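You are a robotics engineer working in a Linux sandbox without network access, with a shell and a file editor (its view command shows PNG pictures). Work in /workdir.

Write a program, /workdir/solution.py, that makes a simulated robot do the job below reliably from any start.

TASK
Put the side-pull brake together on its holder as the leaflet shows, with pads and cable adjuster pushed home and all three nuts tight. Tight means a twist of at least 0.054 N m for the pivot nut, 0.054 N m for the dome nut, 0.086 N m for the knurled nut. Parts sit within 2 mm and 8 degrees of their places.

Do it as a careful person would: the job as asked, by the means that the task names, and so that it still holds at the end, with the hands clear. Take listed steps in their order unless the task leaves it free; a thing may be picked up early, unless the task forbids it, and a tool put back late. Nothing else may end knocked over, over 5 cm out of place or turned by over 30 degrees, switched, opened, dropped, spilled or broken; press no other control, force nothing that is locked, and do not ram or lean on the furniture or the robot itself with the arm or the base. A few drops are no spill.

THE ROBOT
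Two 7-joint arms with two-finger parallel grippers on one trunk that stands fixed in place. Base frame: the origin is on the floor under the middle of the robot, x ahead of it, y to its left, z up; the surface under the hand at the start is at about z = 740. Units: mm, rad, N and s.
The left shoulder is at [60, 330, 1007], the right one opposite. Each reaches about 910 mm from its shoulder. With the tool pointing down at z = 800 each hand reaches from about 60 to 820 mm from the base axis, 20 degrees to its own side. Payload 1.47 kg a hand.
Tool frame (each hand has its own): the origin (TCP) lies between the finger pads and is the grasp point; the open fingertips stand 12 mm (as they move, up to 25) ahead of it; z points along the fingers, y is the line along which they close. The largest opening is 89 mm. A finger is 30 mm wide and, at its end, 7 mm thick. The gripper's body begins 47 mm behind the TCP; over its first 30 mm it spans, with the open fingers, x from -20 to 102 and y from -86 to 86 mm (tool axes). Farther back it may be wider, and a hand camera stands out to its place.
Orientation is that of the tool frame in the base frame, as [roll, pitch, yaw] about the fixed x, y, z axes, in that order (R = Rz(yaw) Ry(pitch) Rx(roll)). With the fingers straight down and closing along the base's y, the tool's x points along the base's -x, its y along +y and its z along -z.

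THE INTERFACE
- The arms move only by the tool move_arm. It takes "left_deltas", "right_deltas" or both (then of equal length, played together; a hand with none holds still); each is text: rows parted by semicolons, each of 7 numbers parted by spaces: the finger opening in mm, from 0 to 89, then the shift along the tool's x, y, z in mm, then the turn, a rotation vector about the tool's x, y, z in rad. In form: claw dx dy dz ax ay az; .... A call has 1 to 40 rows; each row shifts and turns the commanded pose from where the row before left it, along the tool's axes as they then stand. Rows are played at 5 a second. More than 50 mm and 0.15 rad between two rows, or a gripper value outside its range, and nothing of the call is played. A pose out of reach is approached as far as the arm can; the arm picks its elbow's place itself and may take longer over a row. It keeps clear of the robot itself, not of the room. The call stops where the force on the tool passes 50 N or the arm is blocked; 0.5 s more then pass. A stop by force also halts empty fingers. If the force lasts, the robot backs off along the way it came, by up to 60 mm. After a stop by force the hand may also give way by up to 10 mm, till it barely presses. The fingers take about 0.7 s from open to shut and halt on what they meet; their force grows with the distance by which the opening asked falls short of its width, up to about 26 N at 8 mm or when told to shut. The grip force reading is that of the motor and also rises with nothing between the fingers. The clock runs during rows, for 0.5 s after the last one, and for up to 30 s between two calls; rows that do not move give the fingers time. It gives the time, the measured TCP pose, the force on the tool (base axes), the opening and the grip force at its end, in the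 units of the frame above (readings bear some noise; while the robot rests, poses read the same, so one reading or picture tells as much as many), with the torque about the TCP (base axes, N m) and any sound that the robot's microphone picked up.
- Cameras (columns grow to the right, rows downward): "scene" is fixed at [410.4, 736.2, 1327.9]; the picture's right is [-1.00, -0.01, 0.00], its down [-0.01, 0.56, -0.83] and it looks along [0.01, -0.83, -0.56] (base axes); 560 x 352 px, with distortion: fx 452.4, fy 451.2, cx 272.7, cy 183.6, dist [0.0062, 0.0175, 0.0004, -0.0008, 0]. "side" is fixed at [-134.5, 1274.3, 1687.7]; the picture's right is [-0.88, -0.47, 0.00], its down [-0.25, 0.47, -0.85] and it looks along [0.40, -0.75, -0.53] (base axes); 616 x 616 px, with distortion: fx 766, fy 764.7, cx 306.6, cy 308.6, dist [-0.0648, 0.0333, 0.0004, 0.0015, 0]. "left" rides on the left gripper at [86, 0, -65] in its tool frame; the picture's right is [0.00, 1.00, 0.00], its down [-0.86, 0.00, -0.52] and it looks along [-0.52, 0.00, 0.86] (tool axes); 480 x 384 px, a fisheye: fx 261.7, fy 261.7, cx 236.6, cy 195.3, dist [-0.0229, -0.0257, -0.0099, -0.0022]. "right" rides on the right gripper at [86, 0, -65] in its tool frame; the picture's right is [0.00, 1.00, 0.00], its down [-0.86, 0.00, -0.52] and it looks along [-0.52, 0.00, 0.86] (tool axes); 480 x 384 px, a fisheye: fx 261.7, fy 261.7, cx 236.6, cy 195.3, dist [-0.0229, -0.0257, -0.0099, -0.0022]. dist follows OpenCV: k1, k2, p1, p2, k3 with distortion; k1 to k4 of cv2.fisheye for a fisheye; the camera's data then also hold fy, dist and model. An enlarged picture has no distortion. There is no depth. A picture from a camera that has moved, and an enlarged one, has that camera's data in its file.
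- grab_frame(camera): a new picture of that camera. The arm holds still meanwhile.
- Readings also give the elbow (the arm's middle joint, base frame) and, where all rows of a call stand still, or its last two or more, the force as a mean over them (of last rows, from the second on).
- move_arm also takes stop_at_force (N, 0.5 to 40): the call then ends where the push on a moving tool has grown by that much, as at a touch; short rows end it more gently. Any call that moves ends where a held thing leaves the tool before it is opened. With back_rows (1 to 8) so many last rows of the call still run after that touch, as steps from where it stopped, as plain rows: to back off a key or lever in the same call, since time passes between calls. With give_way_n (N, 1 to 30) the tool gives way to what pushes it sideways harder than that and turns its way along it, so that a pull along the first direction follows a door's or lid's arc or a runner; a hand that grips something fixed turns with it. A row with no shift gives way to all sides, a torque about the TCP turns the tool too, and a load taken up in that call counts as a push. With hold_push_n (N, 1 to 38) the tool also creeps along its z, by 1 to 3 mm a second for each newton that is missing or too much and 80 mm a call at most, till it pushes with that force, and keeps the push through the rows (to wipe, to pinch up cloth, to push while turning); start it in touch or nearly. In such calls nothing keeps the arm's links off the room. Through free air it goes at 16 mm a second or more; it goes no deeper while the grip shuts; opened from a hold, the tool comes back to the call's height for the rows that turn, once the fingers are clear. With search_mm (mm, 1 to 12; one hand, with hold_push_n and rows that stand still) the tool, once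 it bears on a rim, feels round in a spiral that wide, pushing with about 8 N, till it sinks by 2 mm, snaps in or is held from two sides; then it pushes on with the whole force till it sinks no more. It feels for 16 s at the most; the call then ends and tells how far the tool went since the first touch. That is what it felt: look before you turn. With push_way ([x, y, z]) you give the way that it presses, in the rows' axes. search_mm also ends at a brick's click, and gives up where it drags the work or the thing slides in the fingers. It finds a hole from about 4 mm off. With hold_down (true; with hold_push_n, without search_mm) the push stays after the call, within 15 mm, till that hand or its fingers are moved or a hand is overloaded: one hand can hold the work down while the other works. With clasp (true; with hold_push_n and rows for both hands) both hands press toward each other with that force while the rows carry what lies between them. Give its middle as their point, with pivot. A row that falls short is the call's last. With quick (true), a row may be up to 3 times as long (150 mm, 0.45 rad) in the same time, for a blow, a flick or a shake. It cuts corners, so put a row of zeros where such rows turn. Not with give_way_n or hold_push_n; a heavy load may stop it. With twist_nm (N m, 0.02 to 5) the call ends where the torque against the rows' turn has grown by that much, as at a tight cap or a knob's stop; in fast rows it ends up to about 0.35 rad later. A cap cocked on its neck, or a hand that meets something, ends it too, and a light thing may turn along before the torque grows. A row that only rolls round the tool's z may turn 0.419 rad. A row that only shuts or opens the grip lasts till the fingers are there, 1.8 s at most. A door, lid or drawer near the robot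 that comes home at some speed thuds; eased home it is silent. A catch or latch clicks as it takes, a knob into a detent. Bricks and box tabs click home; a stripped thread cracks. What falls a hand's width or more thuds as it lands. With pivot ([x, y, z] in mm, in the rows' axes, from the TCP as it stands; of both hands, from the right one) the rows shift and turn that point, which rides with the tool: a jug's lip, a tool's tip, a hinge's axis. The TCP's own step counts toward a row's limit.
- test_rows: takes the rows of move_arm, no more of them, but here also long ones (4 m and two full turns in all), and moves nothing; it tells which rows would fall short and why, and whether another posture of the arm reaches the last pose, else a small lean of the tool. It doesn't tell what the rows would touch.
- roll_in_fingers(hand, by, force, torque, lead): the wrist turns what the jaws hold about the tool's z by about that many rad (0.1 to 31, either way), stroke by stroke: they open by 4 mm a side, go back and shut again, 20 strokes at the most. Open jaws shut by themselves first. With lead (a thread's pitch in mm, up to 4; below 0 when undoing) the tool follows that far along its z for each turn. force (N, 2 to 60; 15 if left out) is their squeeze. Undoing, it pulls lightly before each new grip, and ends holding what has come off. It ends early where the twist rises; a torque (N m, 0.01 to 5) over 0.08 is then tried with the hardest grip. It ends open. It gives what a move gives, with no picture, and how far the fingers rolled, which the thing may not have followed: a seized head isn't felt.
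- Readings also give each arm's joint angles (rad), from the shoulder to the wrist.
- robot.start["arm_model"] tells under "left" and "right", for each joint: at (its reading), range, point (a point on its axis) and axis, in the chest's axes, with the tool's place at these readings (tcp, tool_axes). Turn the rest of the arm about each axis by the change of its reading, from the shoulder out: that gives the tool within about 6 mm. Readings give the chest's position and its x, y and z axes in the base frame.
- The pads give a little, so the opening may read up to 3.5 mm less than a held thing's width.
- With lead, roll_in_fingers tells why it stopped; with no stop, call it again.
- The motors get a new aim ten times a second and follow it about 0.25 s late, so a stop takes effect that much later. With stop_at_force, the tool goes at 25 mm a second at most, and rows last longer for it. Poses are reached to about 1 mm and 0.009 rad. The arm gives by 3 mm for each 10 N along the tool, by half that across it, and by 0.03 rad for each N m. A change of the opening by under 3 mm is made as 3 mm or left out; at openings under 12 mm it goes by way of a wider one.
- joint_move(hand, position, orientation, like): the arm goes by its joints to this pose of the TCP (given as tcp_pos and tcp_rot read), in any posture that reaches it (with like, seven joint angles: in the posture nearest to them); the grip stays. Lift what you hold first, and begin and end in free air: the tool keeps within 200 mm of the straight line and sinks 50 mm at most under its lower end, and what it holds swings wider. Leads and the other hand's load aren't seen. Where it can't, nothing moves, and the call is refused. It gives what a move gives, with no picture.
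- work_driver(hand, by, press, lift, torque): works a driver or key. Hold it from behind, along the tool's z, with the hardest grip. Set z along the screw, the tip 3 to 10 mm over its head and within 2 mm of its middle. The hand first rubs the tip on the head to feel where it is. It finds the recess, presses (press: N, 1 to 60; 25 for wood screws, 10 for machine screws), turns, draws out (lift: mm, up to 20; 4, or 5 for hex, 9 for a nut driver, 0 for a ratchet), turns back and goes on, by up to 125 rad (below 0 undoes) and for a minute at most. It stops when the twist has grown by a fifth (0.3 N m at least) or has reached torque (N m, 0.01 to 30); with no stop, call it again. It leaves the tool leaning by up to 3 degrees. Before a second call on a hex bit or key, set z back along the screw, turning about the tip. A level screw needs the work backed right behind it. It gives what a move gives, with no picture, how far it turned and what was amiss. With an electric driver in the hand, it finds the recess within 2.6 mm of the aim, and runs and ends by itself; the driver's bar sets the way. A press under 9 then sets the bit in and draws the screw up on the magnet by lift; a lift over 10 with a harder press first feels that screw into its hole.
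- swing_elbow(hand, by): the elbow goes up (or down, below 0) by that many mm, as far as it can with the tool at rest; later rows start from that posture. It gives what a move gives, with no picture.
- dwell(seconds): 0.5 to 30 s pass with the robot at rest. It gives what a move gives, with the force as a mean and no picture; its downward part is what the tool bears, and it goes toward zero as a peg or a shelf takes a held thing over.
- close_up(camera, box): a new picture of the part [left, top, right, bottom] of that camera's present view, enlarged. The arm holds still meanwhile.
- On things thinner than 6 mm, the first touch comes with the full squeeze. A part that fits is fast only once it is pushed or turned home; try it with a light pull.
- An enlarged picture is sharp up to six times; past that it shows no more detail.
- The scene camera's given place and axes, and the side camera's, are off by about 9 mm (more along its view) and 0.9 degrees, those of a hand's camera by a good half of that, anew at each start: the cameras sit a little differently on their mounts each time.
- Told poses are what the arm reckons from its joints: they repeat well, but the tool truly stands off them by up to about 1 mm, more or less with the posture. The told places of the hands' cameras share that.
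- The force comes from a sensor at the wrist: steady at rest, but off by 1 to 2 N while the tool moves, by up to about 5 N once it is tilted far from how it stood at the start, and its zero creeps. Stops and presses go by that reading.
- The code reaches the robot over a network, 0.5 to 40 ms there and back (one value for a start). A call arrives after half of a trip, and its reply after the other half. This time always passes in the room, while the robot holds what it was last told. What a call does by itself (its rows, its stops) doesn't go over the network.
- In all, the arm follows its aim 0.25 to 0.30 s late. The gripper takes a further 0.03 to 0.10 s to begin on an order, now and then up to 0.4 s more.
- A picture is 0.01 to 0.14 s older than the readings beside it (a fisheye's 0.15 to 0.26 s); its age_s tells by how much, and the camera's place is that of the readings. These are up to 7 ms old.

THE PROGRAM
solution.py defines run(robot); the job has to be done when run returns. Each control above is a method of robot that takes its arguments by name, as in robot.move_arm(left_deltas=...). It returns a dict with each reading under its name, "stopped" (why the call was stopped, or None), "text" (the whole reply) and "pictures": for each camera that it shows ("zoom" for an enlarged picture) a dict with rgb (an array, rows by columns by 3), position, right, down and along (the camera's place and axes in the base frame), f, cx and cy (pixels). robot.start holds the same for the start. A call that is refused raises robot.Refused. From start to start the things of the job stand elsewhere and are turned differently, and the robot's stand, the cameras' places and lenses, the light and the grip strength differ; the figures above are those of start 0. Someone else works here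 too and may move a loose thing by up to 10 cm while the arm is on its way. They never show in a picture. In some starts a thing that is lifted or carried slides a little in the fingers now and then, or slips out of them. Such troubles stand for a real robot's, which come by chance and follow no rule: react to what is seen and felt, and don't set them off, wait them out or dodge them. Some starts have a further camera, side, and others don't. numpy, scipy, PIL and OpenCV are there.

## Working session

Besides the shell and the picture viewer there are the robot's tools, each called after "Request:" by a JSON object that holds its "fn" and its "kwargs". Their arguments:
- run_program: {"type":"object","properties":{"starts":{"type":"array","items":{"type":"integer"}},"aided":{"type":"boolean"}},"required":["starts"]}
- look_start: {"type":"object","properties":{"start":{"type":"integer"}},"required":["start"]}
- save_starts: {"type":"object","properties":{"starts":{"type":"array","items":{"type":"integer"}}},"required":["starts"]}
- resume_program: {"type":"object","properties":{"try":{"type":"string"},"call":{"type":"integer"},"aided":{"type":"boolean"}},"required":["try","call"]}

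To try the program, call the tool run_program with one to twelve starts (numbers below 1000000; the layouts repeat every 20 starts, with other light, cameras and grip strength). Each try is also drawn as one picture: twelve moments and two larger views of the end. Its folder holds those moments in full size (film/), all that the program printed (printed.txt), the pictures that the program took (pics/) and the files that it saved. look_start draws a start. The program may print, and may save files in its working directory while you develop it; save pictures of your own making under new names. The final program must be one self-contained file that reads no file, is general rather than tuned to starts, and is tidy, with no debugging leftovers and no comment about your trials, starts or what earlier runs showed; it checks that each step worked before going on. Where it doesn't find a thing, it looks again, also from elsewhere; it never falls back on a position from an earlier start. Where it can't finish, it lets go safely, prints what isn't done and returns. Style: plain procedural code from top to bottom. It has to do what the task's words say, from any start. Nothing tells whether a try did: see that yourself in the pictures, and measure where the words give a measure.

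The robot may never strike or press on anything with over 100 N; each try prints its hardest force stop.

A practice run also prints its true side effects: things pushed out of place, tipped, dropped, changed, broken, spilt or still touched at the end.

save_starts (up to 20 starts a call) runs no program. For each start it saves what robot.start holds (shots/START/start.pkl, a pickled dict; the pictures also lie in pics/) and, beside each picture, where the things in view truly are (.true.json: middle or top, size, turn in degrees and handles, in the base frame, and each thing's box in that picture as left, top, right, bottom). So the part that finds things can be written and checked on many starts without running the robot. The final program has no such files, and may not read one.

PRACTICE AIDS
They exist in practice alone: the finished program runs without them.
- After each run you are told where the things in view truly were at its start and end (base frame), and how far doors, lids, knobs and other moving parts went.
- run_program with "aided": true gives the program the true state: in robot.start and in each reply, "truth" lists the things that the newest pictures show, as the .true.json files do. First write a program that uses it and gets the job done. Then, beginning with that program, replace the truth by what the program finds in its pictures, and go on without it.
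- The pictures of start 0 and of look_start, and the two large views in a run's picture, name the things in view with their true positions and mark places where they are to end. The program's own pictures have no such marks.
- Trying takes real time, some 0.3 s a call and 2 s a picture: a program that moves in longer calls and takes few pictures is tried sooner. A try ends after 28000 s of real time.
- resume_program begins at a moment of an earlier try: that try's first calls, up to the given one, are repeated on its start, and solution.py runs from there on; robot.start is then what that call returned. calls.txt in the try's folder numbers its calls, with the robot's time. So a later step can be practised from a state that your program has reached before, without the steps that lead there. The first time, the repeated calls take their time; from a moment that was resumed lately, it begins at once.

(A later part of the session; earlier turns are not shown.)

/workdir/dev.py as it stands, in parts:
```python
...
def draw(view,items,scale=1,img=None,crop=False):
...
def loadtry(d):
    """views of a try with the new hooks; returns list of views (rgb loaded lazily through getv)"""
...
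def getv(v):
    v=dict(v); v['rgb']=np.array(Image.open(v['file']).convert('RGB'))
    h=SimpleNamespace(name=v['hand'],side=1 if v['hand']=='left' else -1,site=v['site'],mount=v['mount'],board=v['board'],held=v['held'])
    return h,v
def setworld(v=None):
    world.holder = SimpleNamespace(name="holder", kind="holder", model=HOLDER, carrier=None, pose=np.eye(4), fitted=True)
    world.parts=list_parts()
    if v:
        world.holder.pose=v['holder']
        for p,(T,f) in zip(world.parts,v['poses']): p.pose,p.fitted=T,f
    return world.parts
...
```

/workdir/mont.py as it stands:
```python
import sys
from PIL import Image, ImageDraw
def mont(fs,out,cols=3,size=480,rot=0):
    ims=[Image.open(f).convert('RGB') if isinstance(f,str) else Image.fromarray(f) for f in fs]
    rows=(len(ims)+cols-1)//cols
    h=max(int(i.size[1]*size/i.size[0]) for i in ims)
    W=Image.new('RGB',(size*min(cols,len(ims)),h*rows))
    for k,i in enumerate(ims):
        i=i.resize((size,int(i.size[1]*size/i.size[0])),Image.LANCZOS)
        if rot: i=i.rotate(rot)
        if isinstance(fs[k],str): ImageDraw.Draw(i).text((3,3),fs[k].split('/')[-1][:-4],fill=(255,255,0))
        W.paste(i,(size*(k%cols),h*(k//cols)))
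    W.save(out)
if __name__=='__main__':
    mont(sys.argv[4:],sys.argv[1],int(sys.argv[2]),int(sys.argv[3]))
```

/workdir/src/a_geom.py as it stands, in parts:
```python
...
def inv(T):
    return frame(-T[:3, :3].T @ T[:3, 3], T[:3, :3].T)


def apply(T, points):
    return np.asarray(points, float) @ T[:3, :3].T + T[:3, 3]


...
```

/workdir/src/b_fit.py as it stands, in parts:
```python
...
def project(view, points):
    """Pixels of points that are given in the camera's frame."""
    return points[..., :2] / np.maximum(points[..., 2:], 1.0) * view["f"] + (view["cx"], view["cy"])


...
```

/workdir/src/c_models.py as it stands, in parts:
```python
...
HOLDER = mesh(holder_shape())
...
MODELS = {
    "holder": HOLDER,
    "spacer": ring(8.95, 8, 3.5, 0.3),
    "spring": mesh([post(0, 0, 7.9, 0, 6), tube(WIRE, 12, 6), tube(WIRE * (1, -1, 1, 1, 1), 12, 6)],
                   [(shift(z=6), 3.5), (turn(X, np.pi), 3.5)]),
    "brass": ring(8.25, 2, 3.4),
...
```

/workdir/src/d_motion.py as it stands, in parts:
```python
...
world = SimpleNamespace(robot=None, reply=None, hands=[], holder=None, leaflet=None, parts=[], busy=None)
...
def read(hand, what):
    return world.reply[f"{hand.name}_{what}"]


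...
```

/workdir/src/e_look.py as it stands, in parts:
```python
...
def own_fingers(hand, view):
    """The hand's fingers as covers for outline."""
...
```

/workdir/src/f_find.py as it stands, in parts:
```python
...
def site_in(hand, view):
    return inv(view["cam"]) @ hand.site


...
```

```bash
cd /workdir && cat src/i_job.py devhooks.py exp.py dev.py mock.py
```

```text
# ---------------------------------------------------------------- the job

def list_parts():
    """The parts in the leaflet's order: what carries each, its seat there, and how far it travels onto it."""
    parts = {"holder": world.holder}
    stack = PLATE_TOP + np.cumsum([0, 8, 6, 2, 6, 2, 6, 2, 5])
    for name, kind, carrier, seat, travel in (
            ("pivot spacer", "spacer", "holder", shift(z=stack[0]), BOLT_TOP - stack[0]),
            ("return spring", "spring", "holder", shift(z=stack[1]), BOLT_TOP - stack[1]),
            ("first brass washer", "brass", "holder", shift(z=stack[2]), BOLT_TOP - stack[2]),
            ("red arm", "red", "holder", shift(z=stack[3]) @ turn(Z, 0.012), BOLT_TOP - stack[3]),
            ("nylon washer", "nylon", "holder", shift(z=stack[4]), BOLT_TOP - stack[4]),
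            ("silver arm", "silver", "holder", shift(z=stack[5]) @ turn(Z, -0.012), BOLT_TOP - stack[5]),
            ("second brass washer", "brass", "holder", shift(z=stack[6]), BOLT_TOP - stack[6]),
            ("pivot nut", "nut", "holder", shift(z=stack[7]), BOLT_TOP - stack[7]),
            ("dome nut", "dome", "holder", shift(z=stack[8]), BOLT_TOP - stack[8]),
            ("red arm's pad", "pad", "red arm", shift(SHOE_X, 6.6 - SHOE_BACK, -14) @ turn(Z, -np.pi / 2), 32),
            ("silver arm's pad", "pad", "silver arm", shift(SHOE_X, SHOE_BACK - 6.6, -22) @ turn(Z, np.pi / 2), 32),
            ("cable adjuster", "adjuster", "silver arm", shift(*BARREL[:3, 3]), 17.8),
            ("cable washer", "steel", "red arm", shift(*STUD, 6), STUD_TOP - 6),
            ("knurled nut", "knurled", "red arm", shift(*STUD, 8), STUD_TOP - 8)):
        home = shift(*PEGS[name], PEG_TOP) if name in PEGS else CRADLE if kind == "adjuster" else None
        parts[name] = SimpleNamespace(name=name, kind=kind, model=MODELS[kind], carrier=parts[carrier], seat=seat,
                                      back=X if kind == "adjuster" else Z, travel=travel, home=home, pose=home,
                                      last=None, tried=[], fitted=False)
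    return list(parts.values())[1:]


def is_seated(part):
    if part.pose is None:
        return False
    aside, out = off_seat(part, part.pose[:3, 3])
    return aside < 2.5 and abs(out) < 1.5


def fit_part(part):
    """Takes a part, brings it to its seat, makes it fast there and looks whether it sits right."""
    plan = take(part)
    hand = plan.hand
    aside, out = off_seat(part, plan.pose[:3, 3])
    if aside < 2 and out < part.travel:
        way, zero = -(hand.site @ part.carrier.pose)[:3, :3] @ part.back, force(hand)
        seated = shift(*way * out) @ hand.aim
    else:
        lift(plan, part)
        way, seated, zero = guide_in(plan, part)
    if part.kind in NUTS:
        if 2 < way @ (seated - hand.aim)[:3, 3] < part.travel - 2.4:
            slide(hand, way, shift(*-way * 1.5) @ seated, 0.8, 4, zero)
        screw_down(plan, part, seated, zero)
    elif slide_home(hand, way, seated, zero) > (6 if part.kind in PUSHED else 2.5):
        raise Trouble(f"the {part.name} sticks")
    if part.kind == "adjuster":
        press(hand, way, 8, zero)
    part.last, held = centre(part.model, seat_of(part)), hand.held
    let_go(hand)
    if part.kind == "pad":
        push_pad(hand, apply(seated @ held, 2 * part.model["middle"]))
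    experiment(plan, part, seated, way, zero)
    part.pose = sight_fitted(hand, part, look(hand, apply(hand.site, part.last), part.model["radius"] + 20), [0])
    if not is_seated(part):
        part.pose = look_at_seat(hand, part)
    if not is_seated(part):
        raise Trouble(f"the {part.name} is not on its seat")


def add_part(part):
    """Sees to it that a part is fitted; one that only rests on its pin may have got there already."""
    if part.pose is None:
        locate(part)
    if part.kind in NUTS + PUSHED or not is_seated(part):
        fit_part(part)
    seat = seat_of(part)
    part.pose, part.fitted = seat @ turn(Z, heading((inv(seat) @ part.pose)[:, 0])), True
    note("DONE", part.name)


def look_over(hand):
    """Measures the holder and the arms from above, and finds the holder anew if it has been moved."""
    for yaws in ((1.6, 0.8, 0), (0, 2.4, 3.1)):
        if view := go_look(hand, centre(HOLDER, world.holder.pose), 75, 200, yaws, 0.2):
            try:
                return sight_holder(hand, view)
            except Trouble:
                found = inv(hand.site) @ find_site(hand)[0]
                carry_along(world.holder, shift(*found[:2, 3]) @ turn(Z, heading(found[:, 0])))
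    raise Trouble("the holder was not found")


def close_brake():
    """Swings the arms in toward the rim block, as the leaflet shows them, by the backs of the pads."""
    hand, arms = world.busy, [p for p in world.parts if p.kind in ARMS]
    for _ in range(3):
        site = look_over(hand)
        swings = [abs(apply(inv(world.holder.pose) @ arm.pose, (SHOE_X, 0, 0))[1]) for arm in arms]
        note("brake", np.round(swings, 2))
        if max(swings) < 0.9:
            return
        goals = [site @ world.holder.pose @ grip_frame((SHOE_X, 0, 58), yaw, 47, 3) for yaw in (0, 180)]
        goal = min(goals, key=lambda T: awkwardness(hand, T))
        hand.opening = 60.0
        move(hand, *route(hand, hand.aim, raised(goal, 16)))
        if not approach(hand, goal, 2, 4):
            for opening in (54, 50.5, 47, 60):
                set_fingers(hand, opening)
        move(hand, raised(hand.aim, 30), step=10)
    raise Trouble("the arms do not stay by the rim block")


def get_clear(part):
    """After trouble: sets down what the hand still holds and takes it out of the way."""
    hand = world.busy
    if hand.held is not None:
        part.pose, part.last = None, centre(part.model, inv(hand.site) @ tool(hand) @ hand.held)
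    if hand.held is not None and width(hand) > 4:
        if off_seat(part, part.last)[0] < 4:
            approach(hand, shift(*part.back * 22) @ hand.aim, 3, 15)
        move(hand, raised(hand.aim, 40), step=10)
        pose = frame(R=(inv(hand.site) @ hand.aim @ hand.held)[:3, :3])
        if part.home is None:
            spot = free_spot(relief(part), np.array([-110, hand.side * 40]), part.model["radius"] + 15)
            pose[:3, 3] = spot - np.r_[centre(part.model, pose)[:2], apply(pose, part.model["points"])[:, 2].min()]
        else:
            pose[:3, 3] = part.home[:3, 3]
        put_down(hand, part, pose)
    elif hand.opening == 0:
        let_go(hand)
    elif hand.aim[2, 3] < 860:
        move(hand, hand.aim @ shift(z=-HOVER), step=10)


def insist(step, subject=None, tries=5):
    """Does a step; after trouble, gets clear and tries it again."""
    for left in reversed(range(tries)):
        try:
            return step(subject) if subject else step()
        except Trouble as trouble:
            note("TROUBLE", trouble)
            for _ in range(3):
                try:
                    get_clear(subject)
                    if step is add_part:
                        look_over(world.busy)
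                    break
                except Trouble as again:
                    note("TROUBLE while getting clear", again)
            if not left:
                raise


def assemble():
    views = []
    for hand in world.hands:
        insist(calibrate, hand, 3)
        views += insist(survey, hand)
    find_leaflet(views)
    insist(lambda: search(views, world.parts))
    for part in world.parts:
        insist(add_part, part)
    insist(close_brake, tries=2)


def run(robot):
    world.robot, world.reply = robot, robot.start
    world.holder = SimpleNamespace(name="holder", kind="holder", model=HOLDER, carrier=None, pose=np.eye(4), fitted=True)
    world.parts = list_parts()
    world.hands = [new_hand("right"), new_hand("left")]
    world.busy = world.hands[1]
    try:
        assemble()
    except Trouble as trouble:
        print(f"Not finished: {trouble}. Not fitted:", ", ".join(p.name for p in world.parts if not p.fitted) or "none")
    try:
        insist(park, world.busy, 3)
    except Trouble as trouble:
        print(f"The hand is not clear of the work: {trouble}.")


# ======== development hooks
import pickle as _pk, glob, os as _os, time as _time, traceback as _tb
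np.set_printoptions(precision=2,suppress=True,linewidth=250,legacy='1.25')
_LOG=open('log.txt','w'); _N=[0]; _T0=_time.time(); _META=open('views.pk','wb')
LIMIT=[1900,6000]
def note(*w): print('%.0f'%world.reply['clock'],*w,file=_LOG,flush=True)
def snd(): return [l for l in world.reply['text'].split('\n') if not l.startswith(('left','right','clock','chest'))] or ''
_picture=picture
def picture(hand,window):
    if world.reply['clock']>LIMIT[0] or _time.time()-_T0>LIMIT[1]: raise SystemError('watchdog')
    v=_picture(hand,window)
    k={a:b for a,b in v.items() if a!='rgb'}
    k.update(mount=hand.mount,hand=hand.name,board=hand.board,site=hand.site,clock=world.reply['clock'],held=hand.held,holder=world.holder.pose,poses=[(p.pose,p.fitted) for p in world.parts])
    k['n']=v['n']=_N[0]; _N[0]+=1
    _pk.dump(k,_META); _META.flush(); return v
def save_state(tag):
    M=[(p,p.model) for p in world.parts+[world.holder]]
    for p,_ in M: p.model=None
    _pk.dump(dict(hands=world.hands,parts=world.parts,busy=world.busy,holder=world.holder,leaflet=world.leaflet),open('state_%s_%.1f.pkl'%(tag,world.reply['clock']),'wb'))
    for p,m in M: p.model=m
    note('REAL',round(_time.time()-_T0),'cpu',round(_time.process_time()))
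def load_state(robot,f):
    d=_pk.load(open(glob.glob(f)[0],'rb')); world.robot=robot; world.reply=robot.start
    world.hands,world.parts,world.busy,world.holder=d['hands'],d['parts'],d['busy'],d['holder']
    world.leaflet=d.get('leaflet')
    for p in world.parts+[world.holder]: p.model=MODELS[p.kind]
_add_part=add_part
def add_part(part):
    save_state('%02d'%world.parts.index(part) if False else '%02d'%[p is part for p in world.parts].index(True))
    return _add_part(part)
_move=move
def move(hand,*g,**k):
    _move(hand,*g,**k)
    if snd(): note('SOUND',snd())
def experiment(plan,part,seated,way,zero): pass
_run=run
def run(robot):
    try: _run(robot)
    except BaseException:
        note('EXC',_tb.format_exc()); raise
    finally: save_state('end')
def experiment(plan,part,seated,way,zero):
    if part.kind not in PUSHED: return
    hand=plan.hand
    if part.kind=='adjuster':
        sight_fitted(hand,part,look(hand,apply(hand.site,part.last),35),[0])
        if int(_os.getcwd().split('start')[-1].split('/')[0] if 'start' in _os.getcwd() else round(world.reply['clock']))%2:
            site=look_over(hand)
            goal=min((site@part.carrier.pose@grip_frame((36.5,75.7,2.8),y,25,4) for y in (90,270)),key=lambda T:awkwardness(hand,T))
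            hand.opening=36.0
            move(hand,*route(hand,hand.aim,raised(goal,16)))
            t=approach(hand,goal,1.5,3); note('SQUEEZE reach',t,(inv(goal)@tool(hand))[:3,3].round(1))
            if not t:
                set_fingers(hand,0); play(hand,[hand.aim]*3); note('SQUEEZE',width(hand),read(hand,'grasp_force'),force(hand),snd())
                look(hand,apply(hand.site,part.last),30)
                set_fingers(hand,36)
            move(hand,raised(hand.aim,30),step=10)
            seated=look_over(hand)@seat_of(part)@plan.grip
    hand.opening=plan.opening
    move(hand,*(route(hand,hand.aim,raised(seated,16)) if part.kind=='adjuster' else [raised(seated,14)]))
    approach(hand,seated,2,4)
    set_fingers(hand,0); zero=force(hand)
    note('FAST',part.name,holds_fast(hand,way,zero),width(hand))
    press(hand,way,4,zero)
    let_go(hand)
import pickle,json,glob,sys
for _f in sorted(glob.glob('/workdir/src/[a-y]_*.py')): exec(compile(open(_f).read(),_f,'exec'))
from PIL import Image
from mont import mont
np.set_printoptions(precision=2,suppress=True,linewidth=160)
def told(z):
    R=np.c_[z['right'],z['down'],z['along']]; u,_,v=np.linalg.svd(R)
    return frame(z['position'],u@v)
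def loadv(f):
    z=json.load(open(f+'.json')); z['rgb']=np.array(Image.open(f+'.png').convert('RGB')); z['told']=told(z); z['cam']=z['told']; return z
def loadp(f):
    P=pickle.load(open(f,'rb'))
    for z in P: z['told']=told(z); z['cam']=z['told']
    return P
def draw(view,items,scale=1,img=None,crop=False):
    im=cv2.resize(view['rgb'],None,fx=scale,fy=scale,interpolation=cv2.INTER_CUBIC) if img is None else img
    U=[]
    for it in items:
        model,T=it[:2]; covers=it[2] if len(it)>2 else ()
        uv=outline(view,model,T,covers,4/scale)[1]; U.append(uv)
        for u in uv:
            x,y=np.round((u+0.5)*scale-0.5).astype(int); im[y:y+1,x:x+1]=(0,255,0)
            if scale==1: im[y:y+1,x:x+2]=(0,255,0)
    if crop:
        U=np.concatenate(U)*scale; lo=U.min(0);hi=U.max(0);c=(lo+hi)/2;r=(hi-lo).max()/2+15
        im=cv2.getRectSubPix(im,(int(2*r),int(2*r)),(float(int(c[0]))+.5,float(int(c[1]))+.5))
    return im
def fitshape(build,p0,ps,sights,q0,qs,reaches=(10,7,5,4,3,3,3),spacing=4,verbose=True):
    """joint fit of shape params p (dict of arrays) and pose params q; sights(q)->[(view,key,T,covers)], build(p)->{key:model}"""
    keys=list(p0); sizes=[np.size(p0[k]) for k in keys]
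    flat=lambda d:np.concatenate([np.broadcast_to(np.array(d[k],float),np.shape(p0[k])).ravel() for k in keys])
    def un(v):
        o={};i=0
        for k,n in zip(keys,sizes): o[k]=v[i:i+n].reshape(np.shape(p0[k])) if np.ndim(p0[k]) else v[i]; i+=n
        return o
    x0=np.r_[flat(p0),q0]; sp=np.r_[flat({k:ps.get(k,ps.get('*',1.0)) for k in keys}),qs]; n=sum(sizes); x=x0.copy()
    for reach in reaches:
        M=build(un(x[:n])); found=[]
        for view,key,T,covers in sights(x[n:]):
            pts,uv,nr,rim,(ei,sh)=outline(view,M[key],T,covers,spacing)
            off,cl=find_edges(view,uv,nr,reach) if len(uv) else (np.zeros(0),np.zeros(0))
            found.append((ei,sh,nr,(uv*nr).sum(1)+off,cl))
        cl=np.concatenate([f[4] for f in found])
        def misses(x,M=None):
            M=M or build(un(x[:n])); o=[]
            for (view,key,T,_),(ei,sh,nr,t,_) in zip(sights(x[n:]),found):
                e=M[key]['edges'][ei]; o.append((project(view,apply(T,e[:,0]+(e[:,1]-e[:,0])*sh[:,None]))*nr).sum(1)-t)
            return np.concatenate(o)
        m=misses(x,M)
        J=np.stack([(misses(x+1e-4*sp*d,M if i>=n else None)-m)*1e4 if sp[i]>1e-5 else 0*m for i,d in enumerate(np.eye(len(x)))],1)
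        st=np.zeros(len(x))
        for w in (0.6*reach,0.4*reach,0.25*reach,0.25*reach):
            W=0.1*cl/(1+((m+J@st)/w)**2)**2
            st=-np.linalg.solve((J.T*W)@J+np.eye(len(x)),(J.T*W)@m+(x-x0)/np.maximum(sp,1e-9))
        x=x+st*sp; r=m+J@st
        if verbose: print(reach,'quality %.3f'%np.mean(cl*np.exp(-.5*(r/1.2)**2)),'med %.2f'%np.median(np.abs(r[cl>.5])),len(r))
    return un(x[:n]),x[n:]
def show(p):
    for k,v in p.items(): print(k,'=',np.round(v,2).tolist())
def rect(view,T,half,n=480,grid=2):
    g=(np.arange(n)+.5)/n*2*half-half; xx,yy=np.meshgrid(g,-g)
    uv=project(view,apply(T,np.stack([xx,yy,0*xx],-1))).astype(np.float32)
    im=cv2.remap(view['rgb'],uv,None,cv2.INTER_CUBIC)
    if grid:
      for a in np.arange(-(half//grid)*grid,half,grid):
        for b in np.arange(-(half//grid)*grid,half,grid):
            i=int((half-b)/2/half*n); j=int((a+half)/2/half*n)
            im[i:i+2,j:j+2]=(255,0,255) if a==0 or b==0 else (0,255,0)
    return im
def loadrun(d):
    D=pickle.load(open(d+'/views.pkl','rb'))
    for v in D['views']: v['rgb']=cv2.imdecode(v.pop('jpg'),1)
    return D['views'],D['extra']
def loadtry(d):
    """views of a try with the new hooks; returns list of views (rgb loaded lazily through getv)"""
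    V=[]; f=open(d+'/views.pk','rb')
    while True:
        try: V.append(pickle.load(f))
        except EOFError: break
    F=sorted(glob.glob(d+'/pics/*_zoom.png'),key=lambda s:int(s.split('/')[-1].split('_')[0]))
    for v,p in zip(V,F): v['file']=p
    assert len(V)==len(F),(len(V),len(F))
    return V
def getv(v):
    v=dict(v); v['rgb']=np.array(Image.open(v['file']).convert('RGB'))
    h=SimpleNamespace(name=v['hand'],side=1 if v['hand']=='left' else -1,site=v['site'],mount=v['mount'],board=v['board'],held=v['held'])
    return h,v
def setworld(v=None):
    world.holder = SimpleNamespace(name="holder", kind="holder", model=HOLDER, carrier=None, pose=np.eye(4), fitted=True)
    world.parts=list_parts()
    if v:
        world.holder.pose=v['holder']
        for p,(T,f) in zip(world.parts,v['poses']): p.pose,p.fitted=T,f
    return world.parts
def loadstate(f):
    d=pickle.load(open(sorted(glob.glob(f))[0],'rb'))
    world.hands,world.parts,world.busy,world.holder,world.leaflet=d['hands'],d['parts'],d['busy'],d['holder'],d.get('leaflet')
    for p in world.parts+[world.holder]: p.model=MODELS[p.kind]
    return world.parts
def sheet(d,idx,out='pics/a.png',cols=4,size=400):
    V=loadtry(d); ims=[]
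    for i in idx:
        im=np.array(Image.open(V[i]['file']).convert('RGB').resize((size,size),Image.LANCZOS)); cv2.putText(im,str(i),(4,16),0,0.55,(255,255,0),2); ims.append(im)
    mont(ims,out,cols,size)
"""Crude offline mock: exercises control flow only (vision is stubbed)."""
import sys,random
exec(open('dev.py').read())
seed=int(sys.argv[1]); PF=float(sys.argv[2]); random.seed(seed)
def snd(): return ''
def experiment(*a): pass
if len(sys.argv)>3: import os as _os; exec(open(sys.argv[3]).read())
def note(*w): print('%.0f'%world.reply['clock'],*w)
SITE=shift(535,30,749)
class Robot:
    class Refused(Exception): pass
    def __init__(s):
        s.T={'left':stance((377,267,1100),0),'right':stance((446,-121,995),0)}; s.w={'left':88.,'right':88.}; s.clock=0; s.turned=0; s.m=0; s.f=np.zeros(3)
        s.start=s.reply()
    def reply(s,stopped=None):
        r=dict(clock=s.clock,stopped=stopped,text='every row is in reach',pictures={h:dict(f=261.7,cx=236,cy=195,dist=[0,0,0,0],rgb=np.zeros((384,480,3),np.uint8)) for h in s.T})
        for h,T in s.T.items():
            r[h+'_tcp_pos']=T[:3,3].round(1); r[h+'_tcp_rot']=Rotation.from_matrix(T[:3,:3]).as_euler('xyz'); r[h+'_ft_force']=s.f*1; r[h+'_moment']=[0,0,s.m]; r[h+'_gripper_width']=s.w[h]; r[h+'_grasp_force']=0
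        return r
    def test_rows(s,**k):
        t=list(k.values())[0].split(';'); assert len(t)<=40
        return dict(text='every row is in reach' if random.random()>PF*2 else 'no')
    def move_arm(s,**k):
        h='left' if 'left_deltas' in k else 'right'; rows=[np.array(r.split(),float) for r in k[h+'_deltas'].split(';')]; assert len(rows)<=40
        for r in rows:
            assert 0<=r[0]<=89 and np.linalg.norm(r[1:4])<=50,r
            assert np.linalg.norm(r[4:])<=0.15 or (np.abs(r[4:6]).max()<0.02 and abs(r[6])<=0.419),r
            s.T[h]=s.T[h]@nudge(r[1:]); s.clock+=0.2
            if r[0]>0: s.w[h]=r[0]; s.m=0
            elif s.w[h]>GAP[0]+1: s.w[h]=GAP[0] if random.random()>PF else 0
            if s.m: s.m+=0.02
            if 'twist_nm' in k:
                s.turned+=abs(r[6])
                if s.turned>25: s.turned=0; s.m=0.06; return s.reply('the torque grew')
        s.clock+=0.5
        if 'stop_at_force' in k and random.random()<PF: return s.reply('as much as was asked')
        if random.random()<PF/10: return s.reply('force')
        return s.reply()
    def close_up(s,camera,box):
        C=s.T[camera]@LENS; assert box[0]>=0 and box[2]<=480 and box[1]>=0 and box[3]<=384,box
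        return dict(pictures=dict(zoom=dict(rgb=np.full((120,120,3),100,np.uint8),f=150.,cx=60,cy=60,position=C[:3,3],right=C[:3,0],down=C[:3,1],along=C[:3,2])))
GAP=[10]
_choose=choose
def choose(p,pl):
    plan=_choose(p,pl)
    if plan: GAP[0]=plan.gap
    return plan
_picture=picture
def picture(h,w):
    v=_picture(h,w); v['n']=0; return v
def fit(sights,start,spread,*a,**k):
    sights(np.array(start,float)); return np.array(start,float),(0.8 if random.random()>PF else 0.1)
def spot_holder(v,top): return np.array([521.,36.]),0.
def find_site(hand): move(hand,stance((400,0,1020),0)); return SITE,look(hand,SITE[:3,3],100)
def colour_match(*a): return 0.8
def likeness(h,v,c): return np.ones(v['rgb'].shape[:2],np.float32)
WHERE={'spacer':shift(108,145,0)@turn(Y,np.pi/2),'red':shift(0,-140,14),'silver':shift(-100,-200,22),'knurled':shift(-105,-20,0),'pad':shift(-210,165,-3.5)@turn(X,np.pi/2)}
def truth_of(part):
    if part.last is not None and -180<part.last[0]<100 and abs(part.last[1])<240: return shift(*part.last[:2],{'red':14,'silver':22}.get(part.kind,0))
    return WHERE.get(part.kind,part.home)
def blobs(hand,view,colour,radius): return [(0.8,centre(p.model,truth_of(p))) for p in world.parts if p.pose is None and COLOURS[p.kind]==colour]
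def recognise(hand,part,views,guess,upset=False):
    T=truth_of(part); return ((0.8 if np.linalg.norm((centre(part.model,T)-guess)[:2])<20 and random.random()>PF else 0.1),T)
_fl=find_leaflet
def find_leaflet(v): _fl(v); world.leaflet=shift(160,0,-9)
R=Robot(); run(R); print('clock',R.clock)
```

```bash
cd /workdir && ls runs | tail -8 && for s in 25 27 32; do echo == $s; grep -n -E "PLAN|held|wider|holder|above|slide|entry|TROUBLE|DONE|hover|reached|closed" runs/027_start$s/log.txt | sed -n 1,42p | cut -c1-170; done
```

```text
025_start2
026_start0
027_start25
027_start27
027_start30
027_start31
027_start32
027_start33
== 25
23:141 PLAN fitting_plans pivot spacer left 9.6 26 [ 6.  -0.  26.1] yaws 1.56 1.57 leans [53.  0.] z 18.0 unreachable 0
24:146 hover pivot spacer 0.51 [-0.1 -0.3  0. ] 38
25:153 reached False [ 0.07 -0.12 -0.38] [-0.1 -1.4  0.5]
26:154 closed 17.7 18 28.0 [ 0.1 -1.6  0.8]
27:160 held pivot spacer [-0.31  0.08 -0.  ] [ 0.  -0.7  0. ] 0.74 39
28:160 holder [-0.16  0.32  0.19] 0.63 at [-0.2  0.3] -0.0 arms []
29:162 above [ 0.13 -0.38 -4.03]
30:165 slide False 1.43 [-0.4  0.5  2.6]
31:165 entry [ 0.26 -0.28  1.57] [-0.3  0.4  2.8]
32:166 held pivot spacer [ 1.49 -0.13  0.  ] [ 0.   0.9 -0. ] 0.78 40
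33:166 holder [0.13 0.02 0.09] 0.67 at [-0.   0.3] -0.0 arms []
34:167 above [-0.53 -0.28 -3.87]
35:170 slide True 3.57 [ 0.4 -1.4  0.6]
36:173 slide True 3.67 [ 0.2 -1.6  0.8]
37:175 slide True 3.47 [-0.1 -0.2  0.2]
38:175 entry [ 0.28  0.21 -0.47] [-0.2 -0.3  0.2]
39:176 held pivot spacer [-0.42 -0.02 -0.  ] [ 0.  -0.2  0. ] 0.79 41
40:176 holder [-0.25  0.08  0.22] 0.64 at [-0.3  0.4] 0.0 arms []
41:178 above [ 0.08  0.15 -3.8 ]
42:181 slide False 2.8 [-0.1 -1.   3.1]
43:181 entry [ 0.28 -0.16  0.2 ] [-0.1 -1.1  3.2]
44:182 held pivot spacer [0.2  0.01 0.  ] [0.  0.2 0. ] 0.76 42
45:182 holder [ 0.27 -0.1   0.07] 0.66 at [-0.   0.3] 0.0 arms []
46:183 above [-0.24 -0.42 -4.42]
47:187 slide False 1.02 [ 1.1 -2.3  1.5]
48:187 entry [ 0.68 -0.04  1.98] [ 1.1 -2.4  1.6]
49:189 slide True 27.22 [ 3.4 -4.  -2.1]
50:194 slide False 2.72 [ 1.9 -3.   1.9]
51:196 slide False 2.52 [ 1.7 -2.9  1.9]
52:196 TROUBLE the pivot spacer sticks
54:214 holder [-0.31  0.77  0.31] 0.82 at [-0.3  1.1] 0.2 arms []
58:224 PLAN fitting_plans pivot spacer left 0.0 26 [ 0.   0.  26.1] yaws 2.68 1.57 leans [0. 0.] z 18.0 unreachable 0
59:234 hover pivot spacer 0.67 [ 0.  -0.7  0. ] 46
60:241 reached False [-0.39  0.46  0.16] [ 0.1 -0.1  0.3]
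61:242 closed 17.7 18 28.0 [ 0.1 -0.1  0.6]
62:248 held pivot spacer [-0.09 -0.03 -0.  ] [-0.   0.1 -0. ] 0.8 47
63:248 holder [-0.43  0.71  0.17] 0.65 at [-0.8  1.8] 0.2 arms []
64:250 above [ 0.59 -0.34 -3.5 ]
65:253 slide False -0.1 [0.1 0.  0.1]
66:253 entry [ 0.4  -0.24  3.1 ] [0.2 0.  0.4]
67:258 slide False -0.5 [ 0.  -0.2 -0.2]
68:261 slide True -0.2 [0.  0.1 0. ]
== 27
25:134 PLAN turning_plans pivot spacer left 8.8 26 [23.4 -0.   9.7] yaws 3.18 1.61 leans [45.  5.] z 5.6 unreachable 0
26:140 hover pivot spacer 0.64 [ 1.   0.6 -0. ] 39
27:147 reached False [-0.17 -0.12  0.27] [-1.5 -0.1 -0.3]
28:148 closed 17.6 18 26.8 [-1.6  0.2 -0.2]
32:173 PLAN fitting_plans pivot spacer left 0.0 26 [ 0.   0.  26.1] yaws 3.14 1.57 leans [0. 0.] z 18.0 unreachable 0
33:182 hover pivot spacer 0.6 [-0.1 -0.2  0. ] 42
34:188 reached False [-0.04  0.36 -0.88] [-0.1 -0.2  0.3]
35:190 closed 17.6 18 26.7 [-0.5 -0.4  0.3]
36:197 held pivot spacer [-1.33  0.17 -0.  ] [ 0.  -0.6 -0. ] 0.57 43
37:197 holder [0.65 0.56 0.17] 0.64 at [0.7 0.6] -0.0 arms []
38:198 above [-0.04 -0.21 -3.55]
39:202 slide False 0.85 [-0.1  0.4  2.6]
40:202 entry [-0.3  -0.61  2.15] [-0.7  0.3  2.7]
41:204 slide True 36.75 [-0.1  0.   0.4]
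42:206 slide True 36.75 [-0.2 -0.4  0.5]
43:209 slide True 39.65 [ 0.1 -0.5  0.3]
44:211 slide True 39.65 [ 0.1 -0.2  0.5]
45:211 TROUBLE the pivot spacer sticks
47:229 holder [-0.38 -0.11  0.01] 0.83 at [0.3 0.4] 0.0 arms []
51:236 PLAN fitting_plans pivot spacer left 0.0 26 [ 0.   0.  26.1] yaws 1.23 1.57 leans [0. 0.] z 18.0 unreachable 0
52:244 hover pivot spacer 0.72 [0.5 0.2 0. ] 47
53:251 reached False [-0.35 -0.44 -0.26] [-0.4 -0.7  0.5]
54:252 closed 17.6 18 26.9 [-0.3 -0.9  0.8]
55:257 held pivot spacer [0.15 0.01 0.  ] [-0.   1.1  0. ] 0.76 48
56:257 holder [-0.04  0.22  0.13] 0.63 at [0.2 0.7] 0.0 arms []
57:258 above [ 0.08 -0.02 -3.03]
58:262 slide False 0.52 [ 0.4 -0.1 -0.3]
59:262 entry [ 0.09 -0.12  2.48] [-0.3 -0.9  0.7]
60:267 slide False 0.42 [ 1.7 -2.1  0.6]
61:269 slide False 0.72 [ 0.3 -0.3  0.8]
63:273 DONE pivot spacer
65:273 PLAN fitting_plans return spring left 0.0 27 [ 1.4  0.  24.6] yaws 1.57 1.57 leans [0. 0.] z 26.0 unreachable 0
66:277 hover return spring 0.7 [-0.1  0.4  0. ] 50
67:283 reached False [-0.38  0.22 -0.79] [-0.4 -0.6  0.7]
68:285 closed 18.4 18.8 26.7 [-0.4 -1.2  0.9]
69:290 held return spring [-1.04 -0.22 -0.  ] [ 0.1 -1.6  0.9] 0.59 51
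70:290 holder [ 0.07 -0.    0.1 ] 0.65 at [0.3 0.7] -0.0 arms []
71:292 above [ 0.07 -0.22 -3.39]
72:295 slide False -0.11 [ 0.2 -0.1 -0.2]
73:295 entry [ 0.09 -0.22  3.11] [-0.3 -1.1  0.7]
74:299 slide False -0.31 [ 0.   0.  -0.1]
75:301 slide False 0.29 [-0.2  0.3  0.1]
== 32
25:139 PLAN turning_plans pivot spacer right 9.9 26 [24.1 -0.   3.5] yaws -3.15 -2.1 leans [29. 20.] z 11.1 unreachable 1
26:148 hover pivot spacer 0.54 [ 0.1 -0.5 -0. ] 39
27:154 reached False [ 0.55 -0.1  -0.01] [-0.2  0.3 -0.1]
28:155 closed 17.5 18 28.2 [ 0.   0.5 -0.1]
32:180 PLAN fitting_plans pivot spacer right 0.0 26 [ 0.   0.  26.1] yaws -2.12 -1.57 leans [0. 0.] z 18.0 unreachable 0
33:189 hover pivot spacer 0.69 [-0.6 -0.2  0. ] 42
34:196 reached False [ 0.44  0.13 -0.44] [0.  0.3 0. ]
35:197 closed 17.5 18 27.5 [0.2 0.3 0. ]
36:202 held pivot spacer [-2.44  0.07 -0.  ] [-0.  -0.5 -0. ] 0.77 43
37:202 holder [-0.16 -0.27  0.2 ] 0.65 at [-0.2 -0.3] -0.1 arms []
38:203 above [ 0.39  0.17 -3.06]
39:206 slide False 0.96 [-0.5 -0.4  3.1]
40:206 entry [0.54 0.48 2.04] [-0.2 -0.3  2.6]
41:209 slide True 36.96 [-0.1 -0.2  0.7]
42:211 slide True 36.96 [ 0.1 -0.4  0.8]
43:213 slide True 39.86 [-0.2 -0.5  0.2]
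44:216 slide True 39.96 [0.1 0.1 0.6]
45:216 TROUBLE the pivot spacer sticks
47:234 holder [-0.03  0.63  0.08] 0.82 at [-0.2  0.4] -0.0 arms []
51:241 PLAN fitting_plans pivot spacer right 0.0 26 [ 0.   0.  26.1] yaws -2.21 -1.57 leans [0. 0.] z 18.0 unreachable 0
52:251 hover pivot spacer 0.66 [-0.1 -0.4  0. ] 47
53:258 reached False [ 0.02 -0.05  0.39] [ 0.4  0.  -0.5]
54:259 closed 18.2 18 27.9 [ 0.3 -0.1 -0.3]
55:265 held pivot spacer [ 0.09 -0.03  0.  ] [-0.   0.4 -0.1] 0.87 48
56:265 holder [-0.13 -0.58  0.23] 0.65 at [-0.3 -0.2] -0.1 arms []
57:266 above [-0.31 -0.   -3.81]
58:269 slide False 0.01 [-0.1  0.3  0.3]
59:269 entry [0.04 0.2  2.99] [0.3 0.2 0.1]
60:274 slide False 0.31 [-0.1  0.   0. ]
61:277 slide False 0.51 [-0.3  0.1  0.2]
63:281 DONE pivot spacer
65:285 PLAN fitting_plans return spring left 0.5 27 [ 1.4  0.  24.6] yaws 1.57 1.57 leans [0. 0.] z 26.0 unreachable 0
66:290 hover return spring 0.72 [-0.7  0.   0. ] 50
67:296 reached False [-0.21 -0.03 -0.22] [ 0.5  1.2 -0.4]
68:298 closed 18.2 18.8 27.9 [ 0.5  1.1 -0.3]
69:303 held return spring [-0.6  -0.22 -0.  ] [-0.1 -0.4  1.2] 0.61 51
70:303 holder [-0.17  0.7   0.01] 0.66 at [-0.5  0.5] -0.1 arms []
71:304 above [ 0.26  0.21 -3.67]
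72:308 slide False 0.27 [ 0.1 -0.3  0. ]
73:308 entry [0.2  0.62 2.73] [ 0.1  0.7 -0.6]
74:312 slide False 0.37 [ 0.3 -0.1  0.4]
75:314 slide False 0.37 [ 0.3 -0.1  0.5]
```

```bash
cd /workdir && cat > t15.py <<'EOF'
exec(open('dev.py').read())
ims=[]
for s,idx in ((25,[39,40,41,42]),(27,[42,43,48]),(32,[42,43,48,47,46])):
    V=loadtry(f'runs/027_start{s}')
    for i in idx:
        h,v=getv(V[i]); setworld(v)
        items=[]
        if h.held is not None:
            # next view holds the fitted held
            items=[(MODELS['spacer'],inv(h.mount)@h.held,own_fingers(h,v))]
        im=draw(v,items+[(HOLDER,site_in(h,v)@world.holder.pose,own_fingers(h,v))],1)
        g=(np.clip(im/255.,0,1)**0.6*255).astype(np.uint8)
        if h.held is not None:
            c=project(v,apply(inv(h.mount)@h.held,(0,0,0)))
            g=cv2.getRectSubPix(g,(330,330),(float(c[0]),float(c[1])+20))
        g=cv2.resize(g,(400,400),interpolation=cv2.INTER_CUBIC)
        cv2.putText(g,f'{s}:{i}',(4,16),0,0.55,(255,255,0),2); ims.append(g)
mont(ims,'pics/a.png',4,400)
EOF
python3 t15.py
```

```text
(no output)
```

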